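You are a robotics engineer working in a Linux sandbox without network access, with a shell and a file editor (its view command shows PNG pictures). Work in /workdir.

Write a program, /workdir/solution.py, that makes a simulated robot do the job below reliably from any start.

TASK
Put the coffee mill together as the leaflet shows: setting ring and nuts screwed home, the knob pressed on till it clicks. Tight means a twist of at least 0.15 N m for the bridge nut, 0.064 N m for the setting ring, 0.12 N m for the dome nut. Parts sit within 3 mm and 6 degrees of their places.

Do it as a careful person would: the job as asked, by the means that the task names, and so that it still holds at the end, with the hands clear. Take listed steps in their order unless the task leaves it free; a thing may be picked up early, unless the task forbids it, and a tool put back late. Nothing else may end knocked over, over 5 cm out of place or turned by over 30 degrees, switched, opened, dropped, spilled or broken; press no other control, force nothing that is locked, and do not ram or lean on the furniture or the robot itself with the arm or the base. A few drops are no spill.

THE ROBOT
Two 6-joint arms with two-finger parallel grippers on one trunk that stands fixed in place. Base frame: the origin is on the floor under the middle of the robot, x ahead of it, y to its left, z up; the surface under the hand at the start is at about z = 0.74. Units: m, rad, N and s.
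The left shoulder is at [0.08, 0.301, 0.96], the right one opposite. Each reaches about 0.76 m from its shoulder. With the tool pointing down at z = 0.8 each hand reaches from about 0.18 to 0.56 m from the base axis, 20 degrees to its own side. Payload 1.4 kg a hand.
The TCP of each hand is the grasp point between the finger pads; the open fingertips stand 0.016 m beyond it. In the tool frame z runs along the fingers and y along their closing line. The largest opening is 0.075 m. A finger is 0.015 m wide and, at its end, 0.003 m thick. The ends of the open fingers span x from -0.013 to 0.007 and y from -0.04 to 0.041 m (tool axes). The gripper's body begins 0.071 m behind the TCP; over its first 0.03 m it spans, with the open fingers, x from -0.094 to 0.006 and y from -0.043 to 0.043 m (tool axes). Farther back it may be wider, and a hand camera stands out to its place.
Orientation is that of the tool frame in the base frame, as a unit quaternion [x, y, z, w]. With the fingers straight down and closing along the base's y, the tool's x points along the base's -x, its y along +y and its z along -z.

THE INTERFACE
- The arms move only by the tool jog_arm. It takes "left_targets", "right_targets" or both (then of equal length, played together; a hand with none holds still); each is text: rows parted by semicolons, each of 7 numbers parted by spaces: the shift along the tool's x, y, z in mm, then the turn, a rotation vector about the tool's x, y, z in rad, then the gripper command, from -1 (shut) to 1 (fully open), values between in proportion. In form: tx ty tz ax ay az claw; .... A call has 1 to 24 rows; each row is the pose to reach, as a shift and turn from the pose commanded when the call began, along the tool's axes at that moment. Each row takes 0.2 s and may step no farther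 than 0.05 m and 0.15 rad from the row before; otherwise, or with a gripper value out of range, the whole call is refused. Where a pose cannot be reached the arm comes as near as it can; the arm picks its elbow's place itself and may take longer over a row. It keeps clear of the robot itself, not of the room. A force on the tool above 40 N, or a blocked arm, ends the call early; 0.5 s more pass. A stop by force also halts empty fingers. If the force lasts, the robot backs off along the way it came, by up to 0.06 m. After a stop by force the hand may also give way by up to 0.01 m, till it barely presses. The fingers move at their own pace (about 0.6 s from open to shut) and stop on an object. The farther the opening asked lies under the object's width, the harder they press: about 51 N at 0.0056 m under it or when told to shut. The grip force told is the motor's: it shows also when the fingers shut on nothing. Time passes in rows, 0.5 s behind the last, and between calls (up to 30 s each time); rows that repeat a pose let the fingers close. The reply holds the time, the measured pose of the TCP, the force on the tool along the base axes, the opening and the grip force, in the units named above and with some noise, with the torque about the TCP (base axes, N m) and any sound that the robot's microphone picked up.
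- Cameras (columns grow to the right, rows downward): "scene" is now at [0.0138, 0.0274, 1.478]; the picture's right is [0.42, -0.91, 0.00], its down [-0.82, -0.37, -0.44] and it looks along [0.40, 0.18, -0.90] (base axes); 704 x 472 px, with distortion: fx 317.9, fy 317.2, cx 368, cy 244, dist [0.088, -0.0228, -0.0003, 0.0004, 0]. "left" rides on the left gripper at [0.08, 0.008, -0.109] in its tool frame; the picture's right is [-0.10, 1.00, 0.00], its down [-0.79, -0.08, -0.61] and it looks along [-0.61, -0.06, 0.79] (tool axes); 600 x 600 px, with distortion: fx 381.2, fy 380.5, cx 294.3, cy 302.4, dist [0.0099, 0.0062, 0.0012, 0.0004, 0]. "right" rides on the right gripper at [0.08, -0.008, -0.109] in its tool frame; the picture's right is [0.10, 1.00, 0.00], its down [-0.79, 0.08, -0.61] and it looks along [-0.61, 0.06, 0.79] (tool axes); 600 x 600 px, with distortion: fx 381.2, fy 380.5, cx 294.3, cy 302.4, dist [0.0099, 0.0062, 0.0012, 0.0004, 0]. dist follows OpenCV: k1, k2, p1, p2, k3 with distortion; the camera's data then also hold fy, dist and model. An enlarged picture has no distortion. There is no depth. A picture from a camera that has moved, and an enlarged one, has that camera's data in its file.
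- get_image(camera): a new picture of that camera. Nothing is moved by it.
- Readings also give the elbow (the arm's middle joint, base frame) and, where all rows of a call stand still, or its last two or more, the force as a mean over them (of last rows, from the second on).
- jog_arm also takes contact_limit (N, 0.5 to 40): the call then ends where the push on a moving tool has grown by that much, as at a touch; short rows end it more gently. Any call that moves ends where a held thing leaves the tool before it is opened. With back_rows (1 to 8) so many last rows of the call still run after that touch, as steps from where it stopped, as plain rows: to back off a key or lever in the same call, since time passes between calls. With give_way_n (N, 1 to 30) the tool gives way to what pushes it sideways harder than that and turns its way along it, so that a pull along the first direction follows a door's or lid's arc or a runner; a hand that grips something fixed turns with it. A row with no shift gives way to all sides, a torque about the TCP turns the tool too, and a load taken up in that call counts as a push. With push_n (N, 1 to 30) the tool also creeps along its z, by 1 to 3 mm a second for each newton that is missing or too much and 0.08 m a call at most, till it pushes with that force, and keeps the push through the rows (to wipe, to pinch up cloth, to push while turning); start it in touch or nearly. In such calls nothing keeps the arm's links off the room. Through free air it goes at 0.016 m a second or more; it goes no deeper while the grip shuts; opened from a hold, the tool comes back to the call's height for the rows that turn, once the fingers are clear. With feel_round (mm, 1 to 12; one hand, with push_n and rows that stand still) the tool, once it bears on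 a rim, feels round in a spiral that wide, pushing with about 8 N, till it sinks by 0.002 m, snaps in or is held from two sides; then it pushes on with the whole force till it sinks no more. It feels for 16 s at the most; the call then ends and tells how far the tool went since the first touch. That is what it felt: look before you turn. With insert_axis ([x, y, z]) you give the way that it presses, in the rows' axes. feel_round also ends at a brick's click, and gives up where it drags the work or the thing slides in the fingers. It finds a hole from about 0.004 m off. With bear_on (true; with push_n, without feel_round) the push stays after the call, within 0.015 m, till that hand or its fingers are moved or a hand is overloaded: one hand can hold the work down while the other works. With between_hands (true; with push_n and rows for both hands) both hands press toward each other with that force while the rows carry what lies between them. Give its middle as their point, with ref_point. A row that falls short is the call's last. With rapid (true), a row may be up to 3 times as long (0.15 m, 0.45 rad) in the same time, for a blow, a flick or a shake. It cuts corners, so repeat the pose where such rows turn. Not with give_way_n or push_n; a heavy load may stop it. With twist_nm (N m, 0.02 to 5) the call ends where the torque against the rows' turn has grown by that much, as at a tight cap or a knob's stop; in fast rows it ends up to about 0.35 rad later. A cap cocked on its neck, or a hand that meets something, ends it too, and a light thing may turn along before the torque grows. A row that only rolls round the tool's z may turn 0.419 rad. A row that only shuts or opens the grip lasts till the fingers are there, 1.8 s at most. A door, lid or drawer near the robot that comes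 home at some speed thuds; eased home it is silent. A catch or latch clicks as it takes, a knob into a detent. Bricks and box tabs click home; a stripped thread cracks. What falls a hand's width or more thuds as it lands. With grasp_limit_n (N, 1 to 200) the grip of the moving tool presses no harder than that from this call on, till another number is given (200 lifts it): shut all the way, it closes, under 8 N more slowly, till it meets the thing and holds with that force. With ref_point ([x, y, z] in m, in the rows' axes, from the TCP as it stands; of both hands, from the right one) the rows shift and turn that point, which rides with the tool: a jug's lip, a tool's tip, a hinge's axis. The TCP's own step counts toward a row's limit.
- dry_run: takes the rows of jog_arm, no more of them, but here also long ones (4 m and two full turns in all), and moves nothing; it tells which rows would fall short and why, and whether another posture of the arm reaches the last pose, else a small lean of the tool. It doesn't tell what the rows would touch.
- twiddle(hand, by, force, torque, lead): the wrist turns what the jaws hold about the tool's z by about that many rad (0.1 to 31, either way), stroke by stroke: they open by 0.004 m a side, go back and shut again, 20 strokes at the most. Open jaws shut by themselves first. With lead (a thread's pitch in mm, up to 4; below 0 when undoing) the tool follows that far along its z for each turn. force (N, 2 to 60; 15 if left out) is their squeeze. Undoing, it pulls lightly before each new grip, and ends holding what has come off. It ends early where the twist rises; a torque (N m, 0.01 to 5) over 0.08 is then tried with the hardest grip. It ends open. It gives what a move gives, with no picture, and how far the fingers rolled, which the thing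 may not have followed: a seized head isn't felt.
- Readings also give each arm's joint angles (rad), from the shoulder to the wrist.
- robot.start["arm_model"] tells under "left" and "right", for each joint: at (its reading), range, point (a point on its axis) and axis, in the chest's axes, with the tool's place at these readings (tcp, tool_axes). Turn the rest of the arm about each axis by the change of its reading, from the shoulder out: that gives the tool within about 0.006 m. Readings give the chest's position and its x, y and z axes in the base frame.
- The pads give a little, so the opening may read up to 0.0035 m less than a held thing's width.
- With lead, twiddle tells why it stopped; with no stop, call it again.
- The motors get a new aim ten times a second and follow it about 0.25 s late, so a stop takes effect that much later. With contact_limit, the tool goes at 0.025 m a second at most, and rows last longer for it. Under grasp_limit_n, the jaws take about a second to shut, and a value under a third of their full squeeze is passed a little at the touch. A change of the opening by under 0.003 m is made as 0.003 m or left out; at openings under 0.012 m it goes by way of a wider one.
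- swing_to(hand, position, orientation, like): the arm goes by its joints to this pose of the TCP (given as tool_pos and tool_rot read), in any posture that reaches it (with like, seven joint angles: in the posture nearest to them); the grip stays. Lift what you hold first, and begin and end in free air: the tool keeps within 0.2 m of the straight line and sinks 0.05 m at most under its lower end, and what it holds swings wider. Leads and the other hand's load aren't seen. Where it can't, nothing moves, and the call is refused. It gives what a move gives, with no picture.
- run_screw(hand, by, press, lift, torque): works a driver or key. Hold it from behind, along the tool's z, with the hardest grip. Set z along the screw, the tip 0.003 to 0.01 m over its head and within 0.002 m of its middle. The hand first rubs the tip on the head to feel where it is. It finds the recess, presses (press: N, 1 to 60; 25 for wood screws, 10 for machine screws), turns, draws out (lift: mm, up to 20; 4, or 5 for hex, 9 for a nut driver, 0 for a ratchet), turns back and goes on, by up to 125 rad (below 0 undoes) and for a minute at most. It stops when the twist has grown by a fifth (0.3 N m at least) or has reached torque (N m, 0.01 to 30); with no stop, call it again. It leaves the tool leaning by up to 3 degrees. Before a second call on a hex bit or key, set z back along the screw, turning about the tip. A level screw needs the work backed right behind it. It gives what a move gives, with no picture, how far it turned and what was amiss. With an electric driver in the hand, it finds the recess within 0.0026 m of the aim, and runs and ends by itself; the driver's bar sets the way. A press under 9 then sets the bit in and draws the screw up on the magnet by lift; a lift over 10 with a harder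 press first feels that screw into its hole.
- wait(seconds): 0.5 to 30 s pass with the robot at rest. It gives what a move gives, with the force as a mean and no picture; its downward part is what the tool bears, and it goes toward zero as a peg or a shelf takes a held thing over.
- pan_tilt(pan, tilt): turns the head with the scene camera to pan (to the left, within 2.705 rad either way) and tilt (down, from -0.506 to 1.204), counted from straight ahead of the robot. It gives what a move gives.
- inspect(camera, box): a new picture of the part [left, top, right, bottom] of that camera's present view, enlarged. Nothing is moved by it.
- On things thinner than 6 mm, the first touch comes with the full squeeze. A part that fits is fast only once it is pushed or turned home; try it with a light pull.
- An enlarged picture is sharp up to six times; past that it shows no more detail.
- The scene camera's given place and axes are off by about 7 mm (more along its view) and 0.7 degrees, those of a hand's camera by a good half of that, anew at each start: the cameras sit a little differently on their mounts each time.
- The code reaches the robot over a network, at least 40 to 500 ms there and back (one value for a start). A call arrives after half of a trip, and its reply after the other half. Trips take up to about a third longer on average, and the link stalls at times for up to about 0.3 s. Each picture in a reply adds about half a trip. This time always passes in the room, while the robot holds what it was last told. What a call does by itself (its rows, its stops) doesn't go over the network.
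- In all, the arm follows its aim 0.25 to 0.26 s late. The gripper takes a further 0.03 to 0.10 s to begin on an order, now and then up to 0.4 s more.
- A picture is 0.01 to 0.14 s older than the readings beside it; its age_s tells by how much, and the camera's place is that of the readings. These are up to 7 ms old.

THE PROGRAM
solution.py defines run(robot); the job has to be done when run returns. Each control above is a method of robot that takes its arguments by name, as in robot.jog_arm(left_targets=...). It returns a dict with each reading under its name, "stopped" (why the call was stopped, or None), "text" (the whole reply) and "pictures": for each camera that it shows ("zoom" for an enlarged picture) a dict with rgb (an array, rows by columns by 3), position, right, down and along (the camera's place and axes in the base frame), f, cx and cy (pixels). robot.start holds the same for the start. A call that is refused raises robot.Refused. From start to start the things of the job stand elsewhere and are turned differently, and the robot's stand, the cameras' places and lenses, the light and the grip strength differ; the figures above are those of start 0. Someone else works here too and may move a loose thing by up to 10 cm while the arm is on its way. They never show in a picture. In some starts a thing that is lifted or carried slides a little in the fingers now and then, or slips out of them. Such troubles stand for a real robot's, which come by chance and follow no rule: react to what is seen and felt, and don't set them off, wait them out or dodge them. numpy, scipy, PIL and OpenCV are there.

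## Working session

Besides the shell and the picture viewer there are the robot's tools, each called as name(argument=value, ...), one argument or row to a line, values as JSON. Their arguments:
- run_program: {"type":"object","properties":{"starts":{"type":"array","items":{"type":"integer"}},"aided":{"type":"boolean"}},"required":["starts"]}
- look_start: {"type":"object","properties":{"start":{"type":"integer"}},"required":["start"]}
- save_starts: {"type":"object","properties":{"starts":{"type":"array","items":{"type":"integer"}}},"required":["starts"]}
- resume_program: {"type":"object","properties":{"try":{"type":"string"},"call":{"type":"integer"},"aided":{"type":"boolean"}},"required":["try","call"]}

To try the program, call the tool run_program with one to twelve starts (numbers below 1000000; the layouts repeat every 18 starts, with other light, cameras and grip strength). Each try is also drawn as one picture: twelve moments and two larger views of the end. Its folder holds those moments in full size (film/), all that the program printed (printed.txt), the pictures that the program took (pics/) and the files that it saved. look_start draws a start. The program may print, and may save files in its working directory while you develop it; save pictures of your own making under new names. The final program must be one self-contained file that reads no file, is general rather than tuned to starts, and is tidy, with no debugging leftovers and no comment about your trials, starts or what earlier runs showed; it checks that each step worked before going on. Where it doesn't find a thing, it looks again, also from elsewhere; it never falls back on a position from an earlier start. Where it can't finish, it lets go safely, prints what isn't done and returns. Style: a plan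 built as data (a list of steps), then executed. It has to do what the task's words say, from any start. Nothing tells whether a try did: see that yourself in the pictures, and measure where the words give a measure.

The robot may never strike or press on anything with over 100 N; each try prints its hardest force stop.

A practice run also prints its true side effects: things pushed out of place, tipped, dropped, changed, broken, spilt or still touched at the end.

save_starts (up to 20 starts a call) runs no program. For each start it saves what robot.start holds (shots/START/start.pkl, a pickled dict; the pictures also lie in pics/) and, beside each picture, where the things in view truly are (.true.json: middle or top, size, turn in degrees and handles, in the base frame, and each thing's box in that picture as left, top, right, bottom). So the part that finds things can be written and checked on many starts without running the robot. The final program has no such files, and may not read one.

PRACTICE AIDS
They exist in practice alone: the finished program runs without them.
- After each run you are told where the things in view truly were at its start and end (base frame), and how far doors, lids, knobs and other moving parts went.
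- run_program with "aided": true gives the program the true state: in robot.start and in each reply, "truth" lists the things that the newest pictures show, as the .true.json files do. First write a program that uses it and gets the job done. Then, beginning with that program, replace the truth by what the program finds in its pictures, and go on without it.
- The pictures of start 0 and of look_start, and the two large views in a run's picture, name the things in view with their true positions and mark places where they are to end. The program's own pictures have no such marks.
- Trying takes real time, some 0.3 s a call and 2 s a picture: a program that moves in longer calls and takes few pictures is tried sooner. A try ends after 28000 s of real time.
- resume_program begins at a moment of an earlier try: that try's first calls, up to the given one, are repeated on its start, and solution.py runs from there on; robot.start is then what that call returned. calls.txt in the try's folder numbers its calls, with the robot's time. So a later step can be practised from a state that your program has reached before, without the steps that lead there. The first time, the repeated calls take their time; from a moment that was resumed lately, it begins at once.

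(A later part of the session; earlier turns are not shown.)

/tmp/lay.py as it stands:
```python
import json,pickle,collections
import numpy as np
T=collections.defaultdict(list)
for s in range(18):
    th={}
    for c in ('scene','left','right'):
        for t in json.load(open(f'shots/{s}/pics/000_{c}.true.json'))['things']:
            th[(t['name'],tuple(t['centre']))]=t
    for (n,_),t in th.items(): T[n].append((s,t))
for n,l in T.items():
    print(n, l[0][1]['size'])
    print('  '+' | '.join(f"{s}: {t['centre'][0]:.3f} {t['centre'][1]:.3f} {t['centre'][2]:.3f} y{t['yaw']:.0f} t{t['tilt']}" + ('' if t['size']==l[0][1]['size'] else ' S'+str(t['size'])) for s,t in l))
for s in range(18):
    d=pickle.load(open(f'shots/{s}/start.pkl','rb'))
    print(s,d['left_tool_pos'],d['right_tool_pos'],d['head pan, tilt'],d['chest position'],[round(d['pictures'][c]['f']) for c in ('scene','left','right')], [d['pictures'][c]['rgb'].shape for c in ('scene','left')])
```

```bash
cd /workdir; cut -c1-220 runs/005_start0/printed.txt
```

```text
{'stopped': None, 'text': 'left hand would fall short: row 2 (row 2: joint 4 at its end (1 is at the shoulder); short by 0.159 m and 0.0 rad; no clear posture reaches the last pose from here)', 'left hand would fall shor
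[0 0 0 0 0 0 1] t 1.2 [335.9 311.1 991.7] [ 0.57 -0.57 -0.34] [-0.2, -0.4, -0.1] [-0.03, 0.173, 0.0, 1.59, 1.368, 1.58, -0.035] None [] 0.6
t: 1.2
left_tool_pos: [0.3359, 0.3111, 0.9917]
left_tool_rot: [0.003, 1.0, 0.005, 0.005]
left_force: [-0.2, -0.4, -0.1]
left_mean force: [0.16, 0.15, -0.02]
left_ft_torque: [-0.02, -0.02, -0.02]
left_width: 0.0749
left_grasp_force: 0.2
left_joint angles: [-0.03, 0.173, 0.0, 1.59, 1.368, 1.58, -0.035]
left_elbow: [0.1251, 0.302, 1.2201]
right_tool_pos: [0.2714, -0.0153, 0.9921]
right_tool_rot: [-0.003, 1.0, 0.004, -0.003]
right_force: [0.1, 0.5, -1.3]
right_mean force: [-0.17, 0.04, 0.07]
right_ft_torque: [0.02, -0.01, -0.02]
right_width: 0.0749
right_grasp_force: 0.2
right_joint angles: [0.836, 0.438, 0.0, 1.239, 1.461, 1.562, 0.831]
right_elbow: [0.1489, -0.2021, 1.1991]
left joints allow a turn about the tool's z of: [2.094, -2.094]
chest position: [-0.0001, 0.0003, 0.9598]
chest axes: [[1.0, 0.0, 0.0], [0.0, 1.0, 0.0], [0.0, 0.0, 1.0]]
head pan, tilt: [0.431, 1.114]
dict_keys(['stopped', 'text', 't', 'left_tool_pos', 'left_tool_rot', 'left_force', 'left_mean force', 'left_ft_torque', 'left_width', 'left_grasp_force', 'left_joint angles', 'left_elbow', 'right_tool_pos', 'right_tool_r
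[ 0  0 80  0  0  0  1] t 2.8 [337.6 312.5 916.7] [ 0.57 -1.26 -0.23] [-1.3, -1.2, 1.2] [-0.033, 0.197, 0.0, 1.857, 1.065, 1.58, -0.037] None [] 0.98
[0 0 0 0 0 0 1] t 3.8 [337.4 312.3 916.2] [ 0.57 -1.26 -0.23] [-0.3, -0.3, 1.3] [-0.033, 0.197, 0.0, 1.859, 1.063, 1.58, -0.037] None [] 0.6
[1. 0. 0. 0. 0. 0. 1.] t 4.8 [337.2 312.  916.4] [ 0.57 -1.26 -0.23] [2.1, -0.9, 1.7] [-0.031, 0.197, 0.0, 1.859, 1.065, 1.58, -0.037] None [] 0.64
[1. 0. 0. 0. 0. 0. 1.] t 5.9 [335.4 312.  914.9] [ 0.57 -0.92 -0.23] [1.8, -0.5, 0.9] [-0.033, 0.197, 0.0, 1.866, 1.063, 1.58, -0.037] None [] 0.64
[1. 0. 0. 0. 0. 0. 1.] t 6.9 [333.9 311.4 912.9] [ 0.57 -0.57 -0.23] [1.9, 0.5, 1.5] [-0.03, 0.197, 0.0, 1.874, 1.059, 1.58, -0.037] None [] 1.01
[1. 0. 0. 0. 0. 0. 1.] t 7.9 [332.5 311.6 912.1] [ 0.57 -0.46 -0.34] [4.5, -0.4, 0.0] [-0.031, 0.197, 0.0, 1.88, 1.058, 1.58, -0.037] None [] 0.64
[1. 0. 0. 0. 0. 0. 1.] t 8.9 [331.5 311.3 911.5] [ 0.46 -0.23 -0.23] [3.2, 0.3, 1.3] [-0.03, 0.197, 0.0, 1.883, 1.058, 1.58, -0.035] None [] 0.71
[1. 0. 0. 0. 0. 0. 1.] t 9.9 [331.4 311.4 911.6] [ 0.46 -0.23 -0.23] [1.8, 0.2, 0.1] [-0.03, 0.197, 0.0, 1.883, 1.059, 1.58, -0.037] None [] 0.64
[1. 0. 0. 0. 0. 0. 1.] t 10.9 [329.6 311.5 910.4] [ 0.46  0.11 -0.34] [3.0, 0.3, 0.3] [-0.031, 0.197, 0.0, 1.888, 1.058, 1.58, -0.037] None [] 0.63
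[1. 0. 0. 0. 0. 0. 1.] t 11.9 [329.3 311.9 910. ] [ 0.46  0.11 -0.34] [4.3, 0.0, 0.8] [-0.031, 0.194, 0.0, 1.892, 1.056, 1.58, -0.037] None [] 0.95
[-1.  0.  0.  0.  0.  0.  1.] t 13.0 [329.1 311.8 910. ] [ 0.46  0.23 -0.34] [2.4, 0.3, -0.1] [-0.031, 0.195, 0.0, 1.892, 1.058, 1.58, -0.037] None [] 0.58
[-1.  0.  0.  0.  0.  0.  1.] t 14.0 [329.  311.9 909.8] [ 0.46  0.23 -0.23] [1.1, 0.1, -1.1] [-0.031, 0.195, 0.0, 1.892, 1.058, 1.58, -0.037] None [] 0.58
[-1.  0.  0.  0.  0.  0.  1.] t 15.0 [329.  311.8 909.7] [ 0.46  0.23 -0.34] [-2.4, -0.3, -1.1] [-0.031, 0.195, 0.0, 1.892, 1.058, 1.58, -0.037] None [] 0.56
[-1.  0.  0.  0.  0.  0.  1.] t 16.0 [330.1 311.2 910.7] [ 0.46  0.   -0.34] [-1.8, 0.0, -1.4] [-0.03, 0.195, 0.0, 1.888, 1.058, 1.58, -0.037] None [] 0.56
[-1.  0.  0.  0.  0.  0.  1.] t 17.0 [331.5 311.2 911.6] [ 0.46 -0.34 -0.34] [-1.9, -0.6, -0.6] [-0.03, 0.195, 0.0, 1.883, 1.058, 1.58, -0.035] None [] 0.98
[-1.  0.  0.  0.  0.  0.  1.] t 18.0 [332.2 311.1 912. ] [ 0.57 -0.46 -0.46] [-2.9, 0.7, -0.9] [-0.028, 0.195, 0.0, 1.881, 1.056, 1.58, -0.035] None [] 0.62
[-1.  0.  0.  0.  0.  0.  1.] t 19.0 [333.  311.4 912.1] [ 0.57 -0.57 -0.46] [-4.7, -0.7, -1.2] [-0.03, 0.197, 0.0, 1.88, 1.056, 1.58, -0.035] None [] 0.61
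[-1.  0.  0.  0.  0.  0.  1.] t 20.0 [333.  311.4 912.1] [ 0.57 -0.46 -0.34] [-3.3, 0.2, -2.1] [-0.03, 0.197, 0.0, 1.88, 1.056, 1.58, -0.035] None [] 0.62
[-1.  0.  0.  0.  0.  0.  1.] t 21.0 [334.8 311.7 912.2] [ 0.57 -0.57 -0.34] [-4.0, -0.4, -0.9] [-0.031, 0.201, 0.0, 1.873, 1.056, 1.58, -0.037] None [] 0.63
[-1.  0.  0.  0.  0.  0.  1.] t 22.0 [336.6 311.9 912.9] [ 0.57 -0.8  -0.34] [-3.6, -0.6, -1.6] [-0.031, 0.204, 0.0, 1.868, 1.056, 1.58, -0.037] None [] 0.93
[0. 1. 0. 0. 0. 0. 1.] t 23.0 [336.7 312.2 912.5] [ 0.57 -0.8  -0.23] [-3.3, 0.2, -0.5] [-0.031, 0.204, 0.0, 1.868, 1.056, 1.58, -0.037] None [] 0.59
[0. 1. 0. 0. 0. 0. 1.] t 24.0 [336.4 312.6 912.5] [ 0.57 -0.8  -0.23] [-2.8, -0.4, -0.3] [-0.033, 0.204, 0.0, 1.868, 1.056, 1.58, -0.038] None [] 0.6
[0. 1. 0. 0. 0. 0. 1.] t 25.0 [336.2 313.  912.8] [ 0.57 -0.69 -0.23] [-3.5, -0.1, -2.5] [-0.035, 0.204, 0.0, 1.866, 1.058, 1.58, -0.038] None [] 0.62
[0. 1. 0. 0. 0. 0. 1.] t 26.1 [336.3 314.6 912.4] [ 0.57 -0.69 -0.23] [-1.2, -0.4, -1.4] [-0.04, 0.206, 0.0, 1.868, 1.056, 1.58, -0.044] None [] 0.66
[0. 1. 0. 0. 0. 0. 1.] t 27.1 [337.2 315.2 912.5] [ 0.57 -0.8  -0.11] [-3.9, -0.9, -1.7] [-0.042, 0.208, 0.0, 1.864, 1.056, 1.58, -0.044] None [] 0.89
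[0. 1. 0. 0. 0. 0. 1.] t 28.1 [337.3 315.2 912.5] [ 0.57 -0.8  -0.11] [-3.1, -1.8, -0.5] [-0.042, 0.208, 0.0, 1.864, 1.056, 1.58, -0.044] None [] 0.62
[0. 1. 0. 0. 0. 0. 1.] t 29.1 [337.2 317.2 912.3] [ 0.57 -0.8  -0.11] [-2.9, -1.1, -1.0] [-0.047, 0.208, 0.0, 1.864, 1.056, 1.58, -0.051] None [] 0.63
[0. 1. 0. 0. 0. 0. 1.] t 30.2 [337.  318.7 912.5] [ 0.57 -0.8  -0.11] [-3.9, -0.7, -1.5] [-0.052, 0.208, 0.0, 1.864, 1.056, 1.581, -0.056] None [] 0.71
[ 0. -1.  0.  0.  0.  0.  1.] t 31.2 [337.1 318.7 912.5] [ 0.57 -0.8  -0.11] [-3.8, -0.8, -0.1] [-0.052, 0.208, 0.0, 1.864, 1.056, 1.581, -0.056] None [] 0.6
[ 0. -1.  0.  0.  0.  0.  1.] t 32.3 [337.1 317.7 912.3] [ 0.57 -0.8  -0.23] [-3.1, -0.8, -1.2] [-0.051, 0.208, 0.0, 1.864, 1.056, 1.581, -0.054] None [] 0.96
[ 0. -1.  0.  0.  0.  0.  1.] t 33.3 [337.  317.1 912.3] [ 0.57 -0.8  -0.34] [-3.8, 0.0, -0.7] [-0.047, 0.208, 0.0, 1.864, 1.056, 1.58, -0.054] None [] 0.59
[ 0. -1.  0.  0.  0.  0.  1.] t 34.3 [337.1 316.9 912.3] [ 0.57 -0.8  -0.34] [-3.5, -0.4, 0.2] [-0.047, 0.208, 0.0, 1.864, 1.056, 1.58, -0.052] None [] 0.6
[ 0. -1.  0.  0.  0.  0.  1.] t 35.3 [337.3 315.9 912. ] [ 0.57 -0.69 -0.34] [-2.6, 0.0, -0.3] [-0.044, 0.209, 0.0, 1.864, 1.056, 1.58, -0.051] None [] 0.59
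[ 0. -1.  0.  0.  0.  0.  1.] t 36.3 [337.7 315.5 912.5] [ 0.57 -0.8  -0.46] [-1.4, 1.4, -0.4] [-0.042, 0.209, 0.0, 1.862, 1.056, 1.58, -0.049] None [] 0.6
[ 0. -1.  0.  0.  0.  0.  1.] t 37.3 [337.6 314.  912.1] [ 0.57 -0.8  -0.46] [-1.7, 0.5, -1.1] [-0.038, 0.209, 0.0, 1.862, 1.056, 1.58, -0.045] None [] 1.01
[ 0. -1.  0.  0.  0.  0.  1.] t 38.4 [337.7 312.3 912.3] [ 0.57 -0.92 -0.46] [0.7, 1.3, 1.1] [-0.031, 0.208, 0.0, 1.862, 1.054, 1.58, -0.04] None [] 0.64
[ 0. -1.  0.  0.  0.  0.  1.] t 39.4 [337.8 311.1 912.2] [ 0.57 -0.8  -0.46] [-4.9, -0.3, -1.3] [-0.028, 0.209, 0.0, 1.862, 1.056, 1.58, -0.037] None [] 0.63
[ 0. -1.  0.  0.  0.  0.  1.] t 40.4 [337.9 310.6 912.2] [ 0.57 -0.8  -0.46] [-1.9, 0.4, -0.2] [-0.028, 0.209, 0.0, 1.862, 1.054, 1.58, -0.035] None [] 0.63
[0. 0. 1. 0. 0. 0. 1.] t 41.4 [338.1 310.7 912.2] [ 0.57 -0.8  -0.46] [-0.9, -0.2, -0.3] [-0.028, 0.209, 0.0, 1.862, 1.054, 1.58, -0.035] None [] 0.58
[0. 0. 1. 0. 0. 0. 1.] t 42.4 [338.4 310.8 912. ] [ 0.57 -0.92 -0.46] [-1.2, 1.2, 0.9] [-0.028, 0.209, 0.0, 1.864, 1.052, 1.58, -0.035] None [] 0.96
[0. 0. 1. 0. 0. 0. 1.] t 43.4 [338.2 310.7 912.1] [ 0.57 -0.92 -0.46] [0.1, 0.5, -0.4] [-0.028, 0.209, 0.0, 1.864, 1.052, 1.58, -0.035] None [] 0.68
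[0. 0. 1. 0. 0. 0. 1.] t 44.4 [338.8 311.1 911.8] [ 0.57 -1.03 -0.34] [0.3, 0.1, 2.2] [-0.03, 0.209, 0.0, 1.864, 1.051, 1.58, -0.037] None [] 0.68
[0. 0. 1. 0. 0. 0. 1.] t 45.4 [339.3 310.9 911.4] [ 0.57 -1.15 -0.34] [-0.1, 0.4, 1.5] [-0.028, 0.209, 0.0, 1.866, 1.045, 1.58, -0.035] None [] 0.67
[0. 0. 1. 0. 0. 0. 1.] t 46.4 [338.4 311.2 910.4] [ 0.57 -1.03 -0.34] [-0.2, 1.0, 1.1] [-0.028, 0.209, 0.0, 1.869, 1.044, 1.58, -0.035] None [] 0.64
[0. 0. 1. 0. 0. 0. 1.] t 47.5 [339.1 310.6 908.7] [ 0.57 -1.15 -0.34] [-0.2, 1.7, 1.8] [-0.028, 0.213, 0.0, 1.871, 1.038, 1.58, -0.035] None [] 1.02
[0. 0. 1. 0. 0. 0. 1.] t 48.5 [339.6 310.7 908.3] [ 0.57 -1.26 -0.34] [0.1, 0.1, 0.8] [-0.028, 0.215, 0.0, 1.871, 1.035, 1.58, -0.035] None [] 0.65
[ 0.  0. -1.  0.  0.  0.  1.] t 49.5 [339.6 310.7 908.3] [ 0.57 -1.26 -0.34] [-0.3, -0.1, 0.2] [-0.028, 0.215, 0.0, 1.871, 1.035, 1.58, -0.035] None [] 0.66
[ 0.  0. -1.  0.  0.  0.  1.] t 50.5 [339.3 310.9 908.5] [ 0.57 -1.15 -0.34] [-1.3, -0.1, 1.1] [-0.028, 0.215, 0.0, 1.871, 1.037, 1.58, -0.035] None [] 0.78
[ 0.  0. -1.  0.  0.  0.  1.] t 51.5 [339.4 310.9 908.4] [ 0.57 -1.15 -0.34] [-1.2, 1.2, 0.7] [-0.028, 0.215, 0.0, 1.871, 1.037, 1.58, -0.035] None [] 0.7
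[ 0.  0. -1.  0.  0.  0.  1.] t 52.5 [339.1 310.8 908.6] [ 0.57 -1.15 -0.34] [-1.1, 1.3, 1.3] [-0.028, 0.215, 0.0, 1.871, 1.038, 1.58, -0.035] None [] 1.03
[ 0.  0. -1.  0.  0.  0.  1.] t 53.6 [339.  310.7 908.6] [ 0.57 -1.03 -0.34] [-2.0, 0.5, 0.0] [-0.028, 0.215, 0.0, 1.871, 1.038, 1.58, -0.035] None [] 0.69
[ 0.  0. -1.  0.  0.  0.  1.] t 54.6 [338.7 310.6 908.8] [ 0.57 -1.03 -0.34] [-1.7, 0.5, -0.2] [-0.028, 0.213, 0.0, 1.871, 1.04, 1.58, -0.035] None [] 0.7
[ 0.  0. -1.  0.  0.  0.  1.] t 55.6 [338.1 310.8 909.2] [ 0.57 -0.8  -0.46] [-1.6, -0.1, -1.4] [-0.028, 0.213, 0.0, 1.871, 1.044, 1.58, -0.035] None [] 0.72
[ 0.  0. -1.  0.  0.  0.  1.] t 56.6 [337.6 310.8 909.5] [ 0.57 -0.57 -0.34] [-2.7, 0.6, -1.3] [-0.028, 0.213, 0.0, 1.869, 1.047, 1.58, -0.035] None [] 0.71
[ 0.  0. -1.  0.  0.  0.  1.] t 57.6 [337.9 310.9 910.9] [ 0.57 -0.57 -0.34] [-0.7, 1.0, -0.7] [-0.028, 0.213, 0.0, 1.864, 1.054, 1.58, -0.035] None [] 1.08
[ 0.  0. -1.  0.  0.  0.  1.] t 58.6 [337.8 310.4 910.9] [ 0.57 -0.57 -0.34] [-1.7, 1.1, -1.3] [-0.026, 0.213, 0.0, 1.864, 1.054, 1.58, -0.033] None [] 0.69
[20  0  0  0  0  0  1] t 59.6 [319.  310.  911.7] [ 0.46 -0.11 -0.34] [4.1, 0.2, 0.3] [-0.026, 0.152, 0.0, 1.936, 1.052, 1.58, -0.035] None [] 0.72
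[-20   0   0   0   0   0   1] t 60.7 [338.  310.  913.2] [ 0.57 -1.03 -0.34] [-4.1, 1.1, -1.9] [-0.026, 0.206, 0.0, 1.862, 1.056, 1.58, -0.033] None [] 0.77
[-20   0   0   0   0   0   1] t 61.7 [358.1 310.1 912.7] [ 0.57 -1.03 -0.34] [-4.3, 0.1, -2.0] [-0.024, 0.279, 0.0, 1.772, 1.073, 1.58, -0.031] None [] 0.74
[20  0  0  0  0  0  1] t 62.7 [340.6 310.4 911.9] [ 0.46  0.   -0.34] [5.1, -0.3, 0.0] [-0.026, 0.232, 0.0, 1.838, 1.07, 1.58, -0.033] None [] 1.05
[ 0 20  0  0  0  0  1] t 63.7 [338.4 328.9 911.3] [ 0.46  0.11 -0.23] [3.3, -0.9, 0.4] [-0.084, 0.232, 0.0, 1.843, 1.068, 1.581, -0.087] None [] 0.73
[  0 -20   0   0   0   0   1] t 64.7 [337.5 309.9 910.6] [ 0.46  0.23 -0.34] [5.1, 0.8, 0.6] [-0.024, 0.225, 0.0, 1.852, 1.066, 1.581, -0.031] None [] 0.67
[  0 -20   0   0   0   0   1] t 65.7 [337.2 291.3 911.4] [ 0.46  0.11 -0.34] [2.4, 0.7, 0.6] [0.033, 0.222, 0.0, 1.854, 1.068, 1.58, 0.026] None [] 0.67
[ 0 20  0  0  0  0  1] t 66.8 [337.4 307.6 911.5] [ 0.57  0.11 -0.23] [0.5, -0.6, -1.3] [-0.019, 0.223, 0.0, 1.852, 1.068, 1.58, -0.023] None [] 0.79
[ 0  0 20  0  0  0  1] t 67.8 [340.1 307.7 898.8] [ 0.57 -1.26 -0.11] [-0.6, -1.2, 2.3] [-0.019, 0.223, 0.0, 1.899, 0.995, 1.58, -0.023] None [] 1.15
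[  0   0 -20   0   0   0   1] t 68.8 [333.7 307.3 907.2] [ 0.46  0.57 -0.23] [-1.1, 0.3, -3.1] [-0.017, 0.222, 0.0, 1.871, 1.059, 1.58, -0.023] None [] 0.71
[  0   0 -20   0   0   0   1] t 69.8 [335.5 307.5 927.6] [ 0.46  0.23 -0.23] [-1.6, 0.5, -3.2] [-0.019, 0.204, 0.0, 1.81, 1.131, 1.58, -0.023] None [] 0.67
[ 0  0 20  0  0  0  1] t 70.8 [340.6 308.2 918.3] [ 0.57 -1.38 -0.23] [0.4, -1.4, 2.0] [-0.021, 0.204, 0.0, 1.841, 1.07, 1.58, -0.024] None [] 0.65
[0.  0.  0.  0.  0.  0.5 1. ] t 72.7 [338.1 311.2 912.1] [  0.46   0.   -28.38] [-1.0, 0.4, -1.3] [0.035, 0.204, 0.0, 1.873, 1.063, 1.578, -0.461] None [] 1.3
[ 0.   0.   0.   0.   0.  -0.5  1. ] t 74.7 [337.9 308.3 914.3] [ 0.46 -0.69 -0.92] [0.3, -0.4, 0.0] [-0.019, 0.209, 0.0, 1.855, 1.065, 1.58, -0.035] None [] 1.83
[ 0.   0.   0.   0.   0.  -0.5  1. ] t 76.5 [340.4 307.4 913.6] [ 0.46 -0.46 27.77] [1.2, -0.7, 0.0] [-0.082, 0.209, 0.0, 1.859, 1.066, 1.58, 0.4] None [] 1.37
[0.  0.  0.  0.  0.  0.5 1. ] t 78.5 [337.2 310.6 913.6] [ 0.46 -0.57  0.34] [-0.7, 0.6, -0.8] [-0.03, 0.209, 0.0, 1.859, 1.063, 1.58, -0.023] None [] 1.36
1.3333144187927246 dict_keys(['stopped', 'text', 'taken', 'pictures'])
0.9716606140136719 (600, 600, 3)
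0.9029521942138672 (600, 600, 3)
6.608027935028076 t: 90.7
left_tool_pos: [0.337, 0.3106, 0.9136]
left_tool_rot: [-0.003, 1.0, 0.004, 0.004]
left_force: [-1.2, 1.1, -0.4]
left_mean force: [-1.51, 0.42, -0.45]
left_ft_torque: [0.03, -0.01, 0.01]
left_width: 0.0749
left_grasp_force: 0.1
left_joint angles: [-0.03, 0.209, 0.0, 1.859, 1.065, 1.58, -0.023]
left_elbow: [0.135, 0.3021, 1.218]
right_tool_pos: [0.2714, -0.0152, 0.9921]
right_tool_rot: [-0.003, 1.0, 0.004, -0.003]
right_force: [0.7, -0.1, 0.2]
right_mean force: [0.0, -0.06, 0.13]
right_ft_torque: [0.02, 0.0, -0.01]
right_width: 0.0749
right_grasp_force: 0.1
right_joint angles: [0.836, 0.438, 0.0, 1.239, 1.461, 1.562, 0.831]
right_elbow: [0.1489, -0.2021, 1.1991]
chest position: [-0.0001, 0.0003, 0.9598]
chest axes: [[1.0, 0.0, 0.0], [0.0, 1.0, 0.0], [0.0, 0.0, 1.0]]
head pan, tilt: [0.431, 1.114]
```

```bash
mkdir -p /workdir/dev && cd /workdir
cp /tmp/lay.py dev/lay.py
cat > dev/base0.py <<'EOF'
import pickle, time
import numpy as np
from scipy.spatial.transform import Rotation
np.set_printoptions(precision=3, suppress=True, linewidth=200)

def rot(v): return Rotation.from_rotvec(v).as_matrix()
def rotvec(R): return Rotation.from_matrix(R).as_rotvec()
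def pose(R=np.eye(3), p=(0, 0, 0)):
    T = np.eye(4); T[:3, :3] = R; T[:3, 3] = p
    return T
def inv(T): return pose(T[:3, :3].T, -T[:3, :3].T @ T[:3, 3])
def unit(v):
    v = np.asarray(v, float); return v / np.linalg.norm(v)
DOWN = np.diag([-1., 1., -1.])
def down(yaw=0., tilt=0.):
    return rot([0, 0, yaw]) @ rot([0, -tilt, 0]) @ DOWN

class Chain:
    def __init__(self, m, chest):
        k = [0, 1, 3, 4, 5, 6]
        self.at = np.array(m['at'])[k]; self.lim = np.array(m['range'])[k]
        self.pt = np.array(m['point'])[k] + chest; self.ax = np.array([unit(m['axis'][i]) for i in k])
        self.T0 = pose(Rotation.from_matrix(np.array(m['tool_axes']).T).as_matrix(), np.array(m['tcp']) + chest)
    def fk(self, q, jac=False):
        T = np.eye(4); P = []; A = []
        for a, p, d in zip(self.ax, self.pt, q - self.at):
            P.append(T[:3, :3] @ p + T[:3, 3]); A.append(T[:3, :3] @ a)
            R = rot(a * d); T = T @ pose(R, p - R @ p)
        T = T @ self.T0
        if not jac: return T
        P, A = np.array(P), np.array(A)
        return T, np.vstack([np.cross(A, T[:3, 3] - P).T, A.T])
    def ik(self, T, q):
        q = np.array(q, float)
        for i in range(100):
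            F, J = self.fk(q, True)
            e = np.r_[T[:3, 3] - F[:3, 3], rotvec(T[:3, :3] @ F[:3, :3].T)]
            if np.abs(e).max() < 1e-6: return q
            d = np.linalg.solve(J.T @ J + 1e-5 * np.eye(6), J.T @ e)
            q = np.clip(q + d * min(1, .3 / np.abs(d).max()), self.lim[:, 0], self.lim[:, 1])
        return None

class Rig:
    def __init__(self, robot):
        self.robot = robot; s = robot.start; self.last = s; self.log = []
        self.ch = {h: Chain(s['arm_model'][h], np.array([0, 0, .96])) for h in ('left', 'right')}
        self.cmd = {h: self.read(h) for h in self.ch}; self.qc = {h: self.ch[h].at.copy() for h in self.ch}
        self.claw = {h: 1. for h in self.ch}; self.n = 0
    def read(self, h):
        return pose(Rotation.from_quat(self.last[h + '_tool_rot']).as_matrix(), self.last[h + '_tool_pos'])
    def call(self, name, **k):
        r = getattr(self.robot, name)(**k); self.n += 1
        if 't' in r: self.last = r
        self.log.append(dict(n=self.n, name=name, args=k, cmd={h: T.copy() for h, T in self.cmd.items()}, reply={a: b for a, b in r.items() if a != 'text'}, last={a: b for a, b in self.last.items() if a not in ('text', 'pictures', 'truth')}))
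        return r
    def play(self, h, Ts, **k):
        for i in range(0, len(Ts), 24):
            rows = []
            for T in Ts[i:i + 24]:
                D = inv(self.cmd[h]) @ T
                rows.append(' '.join(f'{v:.5f}' for v in [*D[:3, 3] * 1000, *rotvec(D[:3, :3]), self.claw[h]]))
            self.cmd[h] = T
            r = self.call('jog_arm', **{h + '_targets': ';'.join(rows)}, **k)
            if r['stopped']: print('STOP', r['stopped'])
        return r
    def goto(self, h, T):
        c = self.ch[h]; q0 = self.qc[h]; q1 = c.ik(T, q0)
        if q1 is None: q1 = c.ik(T, c.at)
        if q1 is None: print('no ik', h, T[:3, 3]); return False
        n = 1
        while True:
            Ts = [c.fk(q0 + (q1 - q0) * i / n) for i in range(n + 1)]
            D = [inv(a) @ b for a, b in zip(Ts, Ts[1:])]
            if max(np.linalg.norm(d[:3, 3]) for d in D) < .04 and max(np.linalg.norm(rotvec(d[:3, :3])) for d in D) < .14: break
            n += 1
        self.play(h, Ts[1:]); self.qc[h] = q1
        return True
    def save(self):
        pickle.dump(dict(start=self.robot.start, log=self.log), open('log.pkl', 'wb'))
EOF
cat > dev/exp1.py <<'EOF'

def run(robot):
    g = Rig(robot); rng = np.random.default_rng(0)
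    for h, s in (('left', 1), ('right', -1)):
        o = 'right' if s > 0 else 'left'
        g.goto(o, pose(down(-s*.9), [.2, -s*.55, .99]))
        for k in range(12):
            for t in range(50):
                T = pose(down(rng.uniform(-1.6, 1.6), rng.uniform(-.15, .5)) @ rot([rng.uniform(-.25, .25), 0, 0]), [rng.uniform(.28, .5), .05 + s * rng.uniform(-.1, .35), rng.uniform(.90, 1.0)])
                if g.ch[h].ik(T, g.ch[h].at) is not None: break
            g.goto(h, T)
            g.call('get_image', camera=h)
    g.save()
EOF
cat dev/base0.py dev/exp1.py > solution.py
```

```text
(no output)
```

run_program(
  starts=[3,21,39],
  aided=true,
)

```text
start 3: the program ran to its end; ended at 77 s after 50 calls; force stops 0; side effects: none; picture: runs/006_start3/film.png
truly, at the start (base frame, m): mill case middle [0.362, 0.096, 0.804], turned -84.0 degrees; grounds drawer middle [0.429, 0.395, 0.772], turned -94.0 degrees; ring burr middle [0.446, 0.298, 0.759], turned -78.0 degrees; burr spindle middle [0.377, 0.269, 0.802], turned -108.0 degrees; mill funnel middle [0.278, 0.413, 0.768], turned -94.0 degrees; bearing bridge middle [0.286, 0.274, 0.763], turned -94.0 degrees; spindle bush middle [0.494, -0.133, 0.757], turned 25.0 degrees; thrust washer middle [0.447, -0.186, 0.76], turned -90.0 degrees; lock washer middle [0.359, -0.108, 0.76], turned -90.0 degrees; mill crank middle [0.359, -0.225, 0.772], turned -90.0 degrees; bridge nut middle [0.212, 0.175, 0.745], turned -21.0 degrees; setting ring middle [0.553, -0.252, 0.744], turned 69.0 degrees; dome nut middle [0.222, -0.197, 0.758], turned 149.0 degrees; crank knob middle [0.267, -0.24, 0.767], turned -90.0 degrees; crank parts board middle [0.355, -0.2, 0.752], turned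 -90.0 degrees; burr parts board middle [0.356, 0.332, 0.749], turned -94.0 degrees
truly, at the end (base frame, m): mill case middle [0.362, 0.096, 0.804], turned -84.0 degrees; grounds drawer middle [0.429, 0.395, 0.772], turned -94.0 degrees; ring burr middle [0.446, 0.298, 0.759], turned -78.0 degrees; burr spindle middle [0.377, 0.269, 0.802], turned -108.0 degrees; mill funnel middle [0.278, 0.413, 0.768], turned -94.0 degrees; bearing bridge middle [0.286, 0.274, 0.763], turned -94.0 degrees; spindle bush middle [0.494, -0.133, 0.757], turned 25.0 degrees; thrust washer middle [0.447, -0.186, 0.76], turned -90.0 degrees; lock washer middle [0.359, -0.108, 0.76], turned -90.0 degrees; mill crank middle [0.359, -0.225, 0.772], turned -90.0 degrees; bridge nut middle [0.207, 0.473, 0.749], turned 85.0 degrees; bridge nut middle [0.212, 0.175, 0.745], turned -21.0 degrees; setting ring middle [0.553, -0.252, 0.744], turned 69.0 degrees; dome nut middle [0.222, -0.197, 0.758], turned 149.0 degrees; crank knob middle [0.267, -0.24, 0.767], turned -90.0 degrees; crank parts board middle [0.355, -0.2, 0.752], turned -90.0 degrees

start 21: the program ran to its end; ended at 76 s after 50 calls; force stops 0; side effects: none; picture: runs/006_start21/film.png
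truly, at the start (base frame, m): mill case middle [0.362, 0.096, 0.804], turned -84.0 degrees; grounds drawer middle [0.429, 0.395, 0.772], turned -94.0 degrees; ring burr middle [0.446, 0.298, 0.759], turned -78.0 degrees; burr spindle middle [0.377, 0.269, 0.802], turned -108.0 degrees; mill funnel middle [0.278, 0.413, 0.768], turned -94.0 degrees; bearing bridge middle [0.286, 0.274, 0.763], turned -94.0 degrees; spindle bush middle [0.494, -0.133, 0.757], turned 25.0 degrees; thrust washer middle [0.447, -0.186, 0.76], turned -90.0 degrees; lock washer middle [0.359, -0.108, 0.76], turned -90.0 degrees; mill crank middle [0.359, -0.225, 0.772], turned -90.0 degrees; bridge nut middle [0.212, 0.175, 0.745], turned -21.0 degrees; setting ring middle [0.553, -0.252, 0.744], turned 69.0 degrees; dome nut middle [0.222, -0.197, 0.758], turned 149.0 degrees; crank knob middle [0.267, -0.24, 0.767], turned -90.0 degrees; crank parts board middle [0.355, -0.2, 0.752], turned -90.0 degrees; burr parts board middle [0.356, 0.332, 0.749], turned -94.0 degrees
truly, at the end (base frame, m): mill case middle [0.362, 0.096, 0.804], turned -84.0 degrees; grounds drawer middle [0.429, 0.395, 0.772], turned -94.0 degrees; ring burr middle [0.446, 0.298, 0.759], turned -78.0 degrees; burr spindle middle [0.377, 0.269, 0.802], turned -108.0 degrees; mill funnel middle [0.278, 0.413, 0.768], turned -94.0 degrees; bearing bridge middle [0.286, 0.274, 0.763], turned -94.0 degrees; spindle bush middle [0.494, -0.133, 0.757], turned 25.0 degrees; thrust washer middle [0.447, -0.186, 0.76], turned -90.0 degrees; lock washer middle [0.359, -0.108, 0.76], turned -90.0 degrees; mill crank middle [0.359, -0.225, 0.772], turned -90.0 degrees; bridge nut middle [0.207, 0.473, 0.749], turned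 85.0 degrees; bridge nut middle [0.212, 0.175, 0.745], turned -21.0 degrees; setting ring middle [0.553, -0.252, 0.744], turned 69.0 degrees; dome nut middle [0.222, -0.197, 0.758], turned 149.0 degrees; crank knob middle [0.267, -0.24, 0.767], turned -90.0 degrees; crank parts board middle [0.355, -0.2, 0.752], turned -90.0 degrees

start 39: the program ran to its end; ended at 69 s after 50 calls; force stops 0; side effects: none; picture: runs/006_start39/film.png
truly, at the start (base frame, m): mill case middle [0.362, 0.096, 0.804], turned -84.0 degrees; grounds drawer middle [0.43, 0.395, 0.772], turned -94.0 degrees; ring burr middle [0.446, 0.297, 0.759], turned -78.0 degrees; burr spindle middle [0.377, 0.269, 0.802], turned -108.0 degrees; mill funnel middle [0.278, 0.413, 0.768], turned -94.0 degrees; bearing bridge middle [0.286, 0.274, 0.763], turned -94.0 degrees; spindle bush middle [0.494, -0.133, 0.757], turned 25.0 degrees; thrust washer middle [0.447, -0.186, 0.76], turned -90.0 degrees; lock washer middle [0.359, -0.108, 0.76], turned -90.0 degrees; mill crank middle [0.359, -0.226, 0.772], turned -90.0 degrees; bridge nut middle [0.207, 0.473, 0.749], turned 85.0 degrees; bridge nut middle [0.212, 0.175, 0.745], turned -21.0 degrees; dome nut middle [0.222, -0.197, 0.758], turned 149.0 degrees; crank knob middle [0.267, -0.24, 0.767], turned -90.0 degrees; crank parts board middle [0.355, -0.2, 0.752], turned -90.0 degrees; burr parts board middle [0.357, 0.332, 0.749], turned -94.0 degrees
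truly, at the end (base frame, m): mill case middle [0.362, 0.096, 0.804], turned -84.0 degrees; grounds drawer middle [0.43, 0.395, 0.772], turned -94.0 degrees; ring burr middle [0.446, 0.297, 0.759], turned -78.0 degrees; burr spindle middle [0.377, 0.269, 0.802], turned -108.0 degrees; mill funnel middle [0.278, 0.413, 0.768], turned -94.0 degrees; bearing bridge middle [0.286, 0.274, 0.763], turned -94.0 degrees; spindle bush middle [0.494, -0.133, 0.757], turned 25.0 degrees; thrust washer middle [0.447, -0.186, 0.76], turned -90.0 degrees; lock washer middle [0.359, -0.108, 0.76], turned -90.0 degrees; mill crank middle [0.359, -0.226, 0.772], turned -90.0 degrees; bridge nut middle [0.207, 0.473, 0.749], turned 85.0 degrees; bridge nut middle [0.212, 0.175, 0.745], turned -21.0 degrees; setting ring middle [0.553, -0.252, 0.744], turned 69.0 degrees; dome nut middle [0.222, -0.197, 0.758], turned 149.0 degrees; crank knob middle [0.267, -0.24, 0.767], turned -90.0 degrees; crank parts board middle [0.355, -0.2, 0.752], turned -90.0 degrees
```

```bash
cd /workdir; ls -la --time-style=full-iso runs/*_start{3,21,39}/{log.pkl,solution.py}
```

```text
-rw-r--r-- 1 agent agent 29286854 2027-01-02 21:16:51.529658015 +0000 runs/006_start21/log.pkl
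-rw-r--r-- 1 agent agent     4454 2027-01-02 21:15:35.908882317 +0000 runs/006_start21/solution.py
-rw-r--r-- 1 agent agent 29285741 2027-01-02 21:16:49.537657931 +0000 runs/006_start3/log.pkl
-rw-r--r-- 1 agent agent     4454 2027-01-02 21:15:32.232812768 +0000 runs/006_start3/solution.py
-rw-r--r-- 1 agent agent 29286740 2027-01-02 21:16:43.957657696 +0000 runs/006_start39/log.pkl
-rw-r--r-- 1 agent agent     4454 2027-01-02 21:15:33.019825911 +0000 runs/006_start39/solution.py
```

```bash
cd /workdir; df -h /workdir | tail -1; cat > dev/mont.py <<'EOF'
import sys
from PIL import Image, ImageDraw
def mont(files,out,cols=4,size=400):
    ims=[Image.open(f).convert('RGB') for f in files]
    h=int(size*max(i.size[1]/i.size[0] for i in ims)); rows=(len(ims)+cols-1)//cols
    o=Image.new('RGB',(cols*size,rows*h))
    for k,(f,im) in enumerate(zip(files,ims)):
        im=im.resize((size,int(size*im.size[1]/im.size[0])),Image.LANCZOS); ImageDraw.Draw(im).text((3,3),f.split('/')[-1][:-4],fill=(255,255,0))
        o.paste(im,((k%cols)*size,(k//cols)*h))
    o.save(out)
if __name__=='__main__': mont(sys.argv[3:],'/tmp/m.png',int(sys.argv[1]),int(sys.argv[2]))
EOF
python3 dev/mont.py 4 400 $(ls runs/006_start3/pics/*_left.png | tail -8) $(ls runs/006_start3/pics/*_right.png | tail -4)
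python3 - <<'EOF'
exec(open('dev/base0.py').read())
d=pickle.load(open('runs/006_start3/log.pkl','rb'))
ch={h:Chain(d['start']['arm_model'][h],np.array([0,0,.96])) for h in('left','right')}
for e in d['log']:
    if e['name']=='get_image':
        h=e['args']['camera']; L=e['last']; q=np.array(L[h+'_joint angles'])[[0,1,3,4,5,6]]
        T=pose(Rotation.from_quat(L[h+'_tool_rot']).as_matrix(),L[h+'_tool_pos'])
        F=ch[h].fk(q); qc=ch[h].ik(e['cmd'][h],q); qm=ch[h].ik(T,q)
        p=e['reply']['pictures'][h]; C=pose(np.array([p['right'],p['down'],p['along']]).T,p['position']); X=inv(T)@C
        print(h[0],(F-T)[:3,3]*1e3,'c-q',(qc-qm)*1e3,'cam',X[:3,3]*1e3, np.degrees(rotvec(X[:3,:3])).round(1))
EOF
```

```text
/dev/vda        252G  1.6G   80G   2% /
l [ 0.061 -0.018 -0.158] c-q [ -5.319 -10.419   6.458   9.756   6.042  -3.44 ] cam [  79.694    8.421 -109.564] [-28.3 -31.4  91.9]
l [-0.271 -0.219 -0.23 ] c-q [ -2.536   7.001   0.868 -16.349  -4.536  -4.439] cam [  79.956    7.819 -109.126] [-28.6 -31.4  91.7]
l [ 0.275 -0.147 -0.043] c-q [ -6.254 -11.545  15.021  -1.95  -10.105   7.02 ] cam [  79.804    8.03  -109.402] [-28.4 -31.4  91.9]
l [ 0.001 -0.009 -0.209] c-q [  0.37  -10.647  11.842  -9.61    1.496  -9.993] cam [  79.74     8.251 -108.966] [-28.5 -31.5  91.8]
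l [-0.28  -0.392  0.484] c-q [ -6.934  14.567 -14.451   9.552 -13.629   3.664] cam [  79.381    7.771 -109.352] [-28.4 -31.6  91.9]
l [-0.423  0.236 -0.176] c-q [ 4.736 15.729  0.429  9.543  2.759  9.308] cam [  80.004    8.146 -109.143] [-28.4 -31.5  91.9]
l [ 0.215 -0.021  0.317] c-q [-2.734 -9.588 10.078 -6.756 -8.996 -8.553] cam [  79.68     8.073 -109.428] [-28.4 -31.4  91.8]
l [-0.302 -0.009  0.214] c-q [-4.077  8.546 -9.481  7.404 -7.407 -7.472] cam [  79.979    7.854 -109.288] [-28.4 -31.4  91.9]
l [-0.232  0.231  0.126] c-q [ 3.378 -8.084  8.228 -4.385  2.285  9.935] cam [  80.122    7.94  -109.507] [-28.6 -31.5  91.5]
l [-0.242 -0.137  0.215] c-q [  4.725   4.237  -5.413 -10.829   7.581  13.66 ] cam [  79.735    8.043 -109.253] [-28.6 -31.5  91.7]
l [-0.293 -0.296  0.155] c-q [  5.402   7.959 -11.066   7.421   5.631  11.036] cam [  80.262    7.958 -108.921] [-28.5 -31.6  91.8]
l [-0.058 -0.043  0.306] c-q [ -7.727  14.559  -9.123   2.73  -14.793 -12.702] cam [  79.876    8.02  -109.262] [-28.4 -31.4  91.8]
r [-0.024 -0.195  0.101] c-q [  4.715  21.366 -24.515   2.47  -10.352  -6.343] cam [  80.911   -6.895 -108.504] [-30.5 -27.8  81.1]
r [-0.419  0.443 -0.22 ] c-q [ -2.601 -10.07    8.419   2.015   4.454   5.847] cam [  81.485   -7.373 -108.452] [-30.6 -27.7  81.3]
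r [-0.363 -0.148 -0.079] c-q [ -4.713 -10.881   5.658  -2.359 -11.05   -8.767] cam [  81.471   -7.186 -108.296] [-30.5 -27.8  81.2]
r [0.079 0.304 0.025] c-q [  4.3    14.657 -11.769   5.598 -10.05  -10.195] cam [  80.986   -7.567 -108.72 ] [-30.4 -27.9  81.2]
r [-0.196 -0.246  0.265] c-q [-5.474 -8.872  9.832 -7.657 -8.987 -7.5  ] cam [  82.077   -7.365 -108.267] [-30.4 -27.8  81.2]
r [0.111 0.064 0.227] c-q [ 5.69  11.236  7.171 -6.667  6.959 -8.235] cam [  81.425   -7.079 -107.795] [-30.5 -27.7  81.1]
r [0.096 0.325 0.474] c-q [ 3.231  9.256 -8.326 -4.974  5.111  7.533] cam [  81.305   -7.774 -109.019] [-30.7 -27.8  81.1]
r [-0.071  0.029  0.257] c-q [ 7.181 15.274 -0.152 11.233  2.331 -6.584] cam [  81.568   -7.132 -108.246] [-30.4 -27.5  81.2]
r [ 0.235 -0.069  0.419] c-q [-3.607  8.882 -1.615 -0.417  7.277  9.475] cam [  81.795   -7.566 -107.972] [-30.4 -27.9  81. ]
r [0.147 0.256 0.172] c-q [ -2.87  -12.003   1.776  -1.294  -9.969  -7.209] cam [  81.649   -7.551 -108.243] [-30.5 -27.9  81.2]
r [-0.273  0.539  0.118] c-q [  1.335  16.809 -18.343  14.166   8.792   6.181] cam [  81.194   -7.185 -108.356] [-30.6 -27.8  81. ]
r [ 0.117 -0.079  0.066] c-q [  2.768 -12.7    10.146   0.829 -13.07   -9.707] cam [  81.316   -7.508 -108.55 ] [-30.5 -27.8  81.2]
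```

View /tmp/m.png

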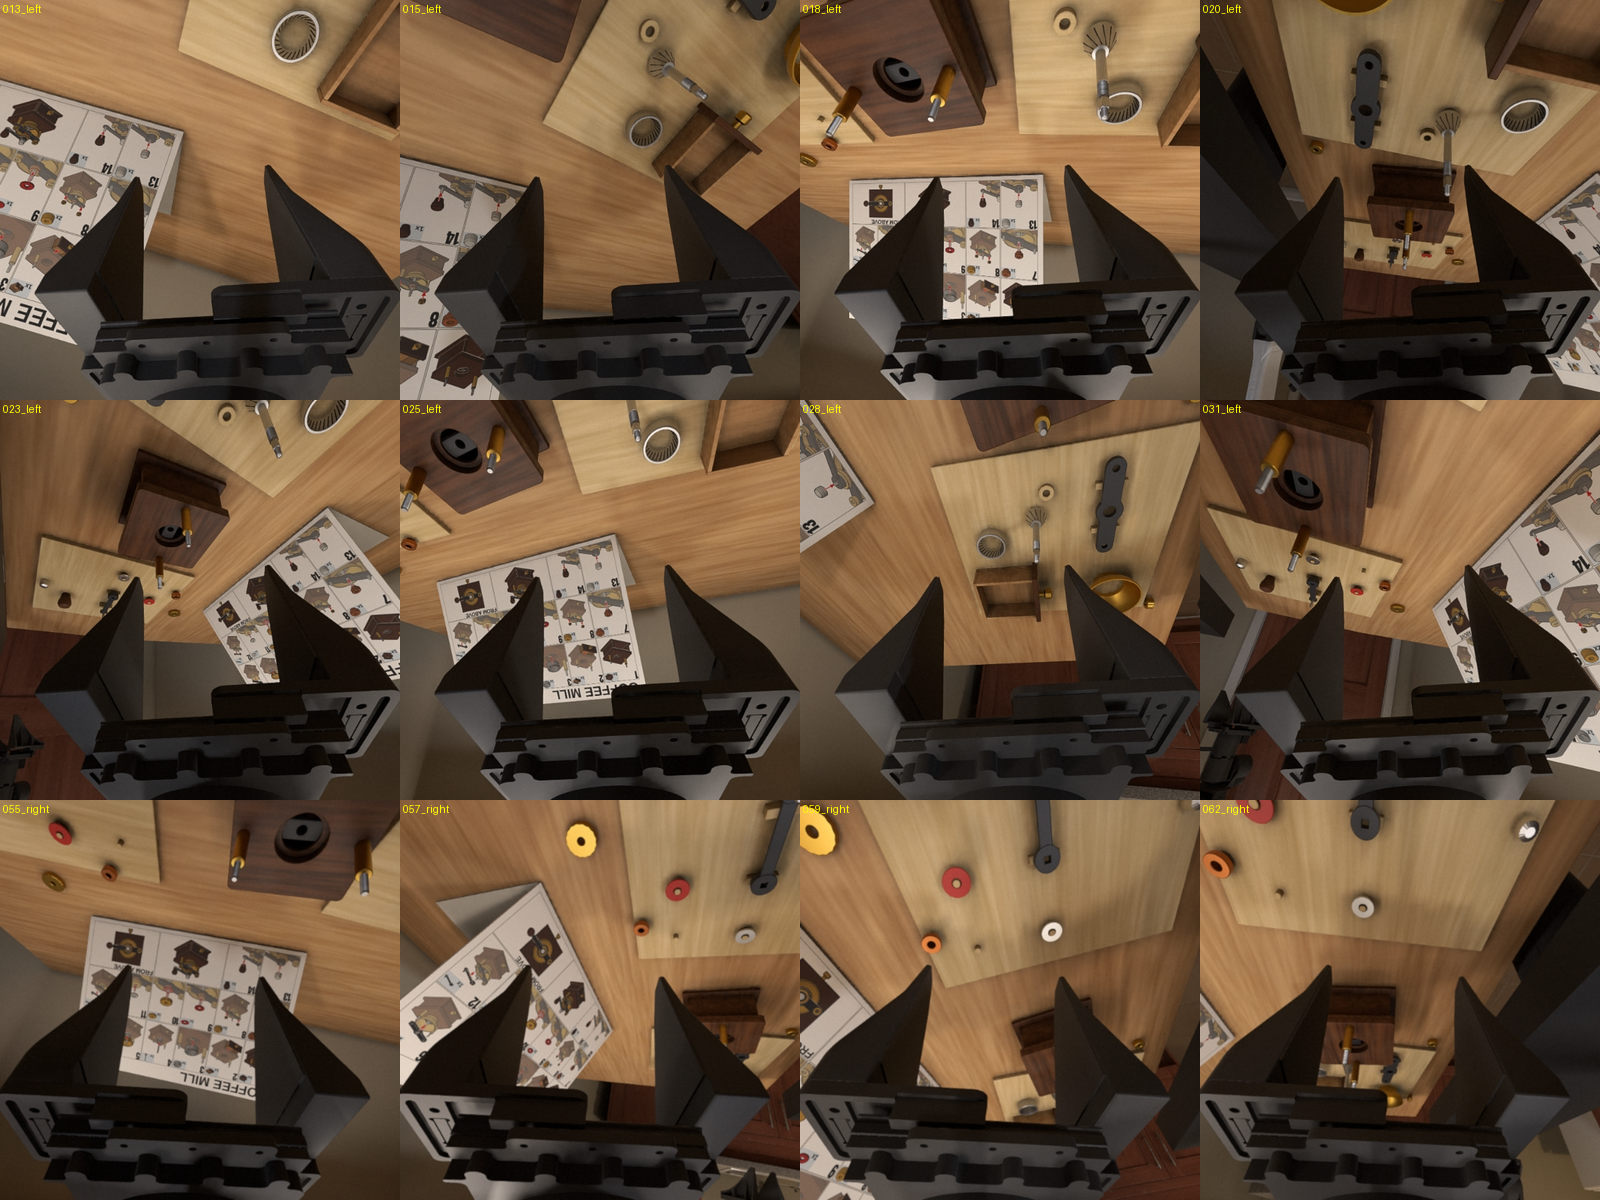

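```bash
cd /workdir; cat > dev/exp2.py <<'EOF'

def things(r):
    t = r['truth']; return t['things'] if isinstance(t, dict) else t
HAND = np.array([[x, y, z] for x, ys, z in [(0, .04, .016), (-.013, .04, .016), (.0, .055, -.03), (-.05, .06, -.03), (.006, .08, -.071), (-.094, .08, -.071), (.1, .025, -.1), (.1, .025, -.13), (.06, .025, -.09), (-.09, .04, -.2), (0, .04, -.2), (-.05, .04, -.26)] for y in (-ys, ys)] + [[-.05, 0, -.071], [0, 0, -.071], [-.094, 0, -.071]])
def clear(T, th):
    P = HAND @ T[:3, :3].T + T[:3, 3]
    if P[:, 2].min() < .785: return False
    for t in th:
        if 'board' in t['name']: continue
        Q = (P - t['centre']) @ rot([0, 0, np.radians(t['yaw'])])
        if (np.abs(Q) < np.array(t['size']) / 2 + .035).all(1).any(): return False
    return True
def run(robot):
    g = Rig(robot); th = things(robot.start)
    X = {h: inv(g.read(h)) @ pose(np.array([robot.start['pictures'][h][k] for k in ('right', 'down', 'along')]).T, robot.start['pictures'][h]['position']) for h in g.ch}
    seen = set()
    for h, s in (('left', 1), ('right', -1)):
        o = 'right' if s > 0 else 'left'
        g.goto(o, pose(down(-s * .9), [.2, -s * .55, .99]))
        for t in th:
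            n = t['name']
            if 'board' in n or 'leaflet' in n or n in seen or (t['centre'][1] > 0) != (s > 0): continue
            seen.add(n)
            for tilt in (0, .75):
                best = None
                for yaw in np.arange(-2, 2, .1):
                    for d in (.16, .19, .23, .28):
                        if max(t['size']) > .09: d += .06
                        R = down(yaw, tilt); C = R @ X[h][:3, :3]
                        pc = np.array(t['centre']) - C @ unit([0, -.3, 1]) * d
                        T = pose(R, pc - R @ X[h][:3, 3])
                        c = d * 10 + abs(yaw) * .1
                        if (best is None or c < best[0]) and clear(T, th) and g.ch[h].ik(T, g.ch[h].at) is not None: best = c, T
                if best is None: print('none', n, tilt); continue
                T = best[1]
                for U in (g.cmd[h], T):
                    for z in (.97, .94, .91):
                        V = U.copy(); V[2, 3] = max(z, V[2, 3])
                        if g.ch[h].ik(V, g.ch[h].at) is not None: g.goto(h, V); break
                g.goto(h, T)
                r = g.call('get_image', camera=h)
                b = [u['box'] for u in things(r) if u['name'] == n and 'box' in u and abs(u['centre'][0] - t['centre'][0]) < .01]
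                if not b: print('unseen', n); continue
                b = b[0]; c = np.array([b[0] + b[2], b[1] + b[3]]) / 2; w = max(50, max(b[2] - b[0], b[3] - b[1]) * .56)
                c = np.clip(c, w, 600 - w)
                g.call('inspect', camera=h, box=[int(c[0] - w), int(c[1] - w), int(c[0] + w), int(c[1] + w)])
                g.log[-1]['part'] = n
        V = g.cmd[h].copy(); V[2, 3] = .96; g.goto(h, V)
    g.save()
EOF
cat dev/base0.py dev/exp2.py > solution.py
```

```text
(no output)
```

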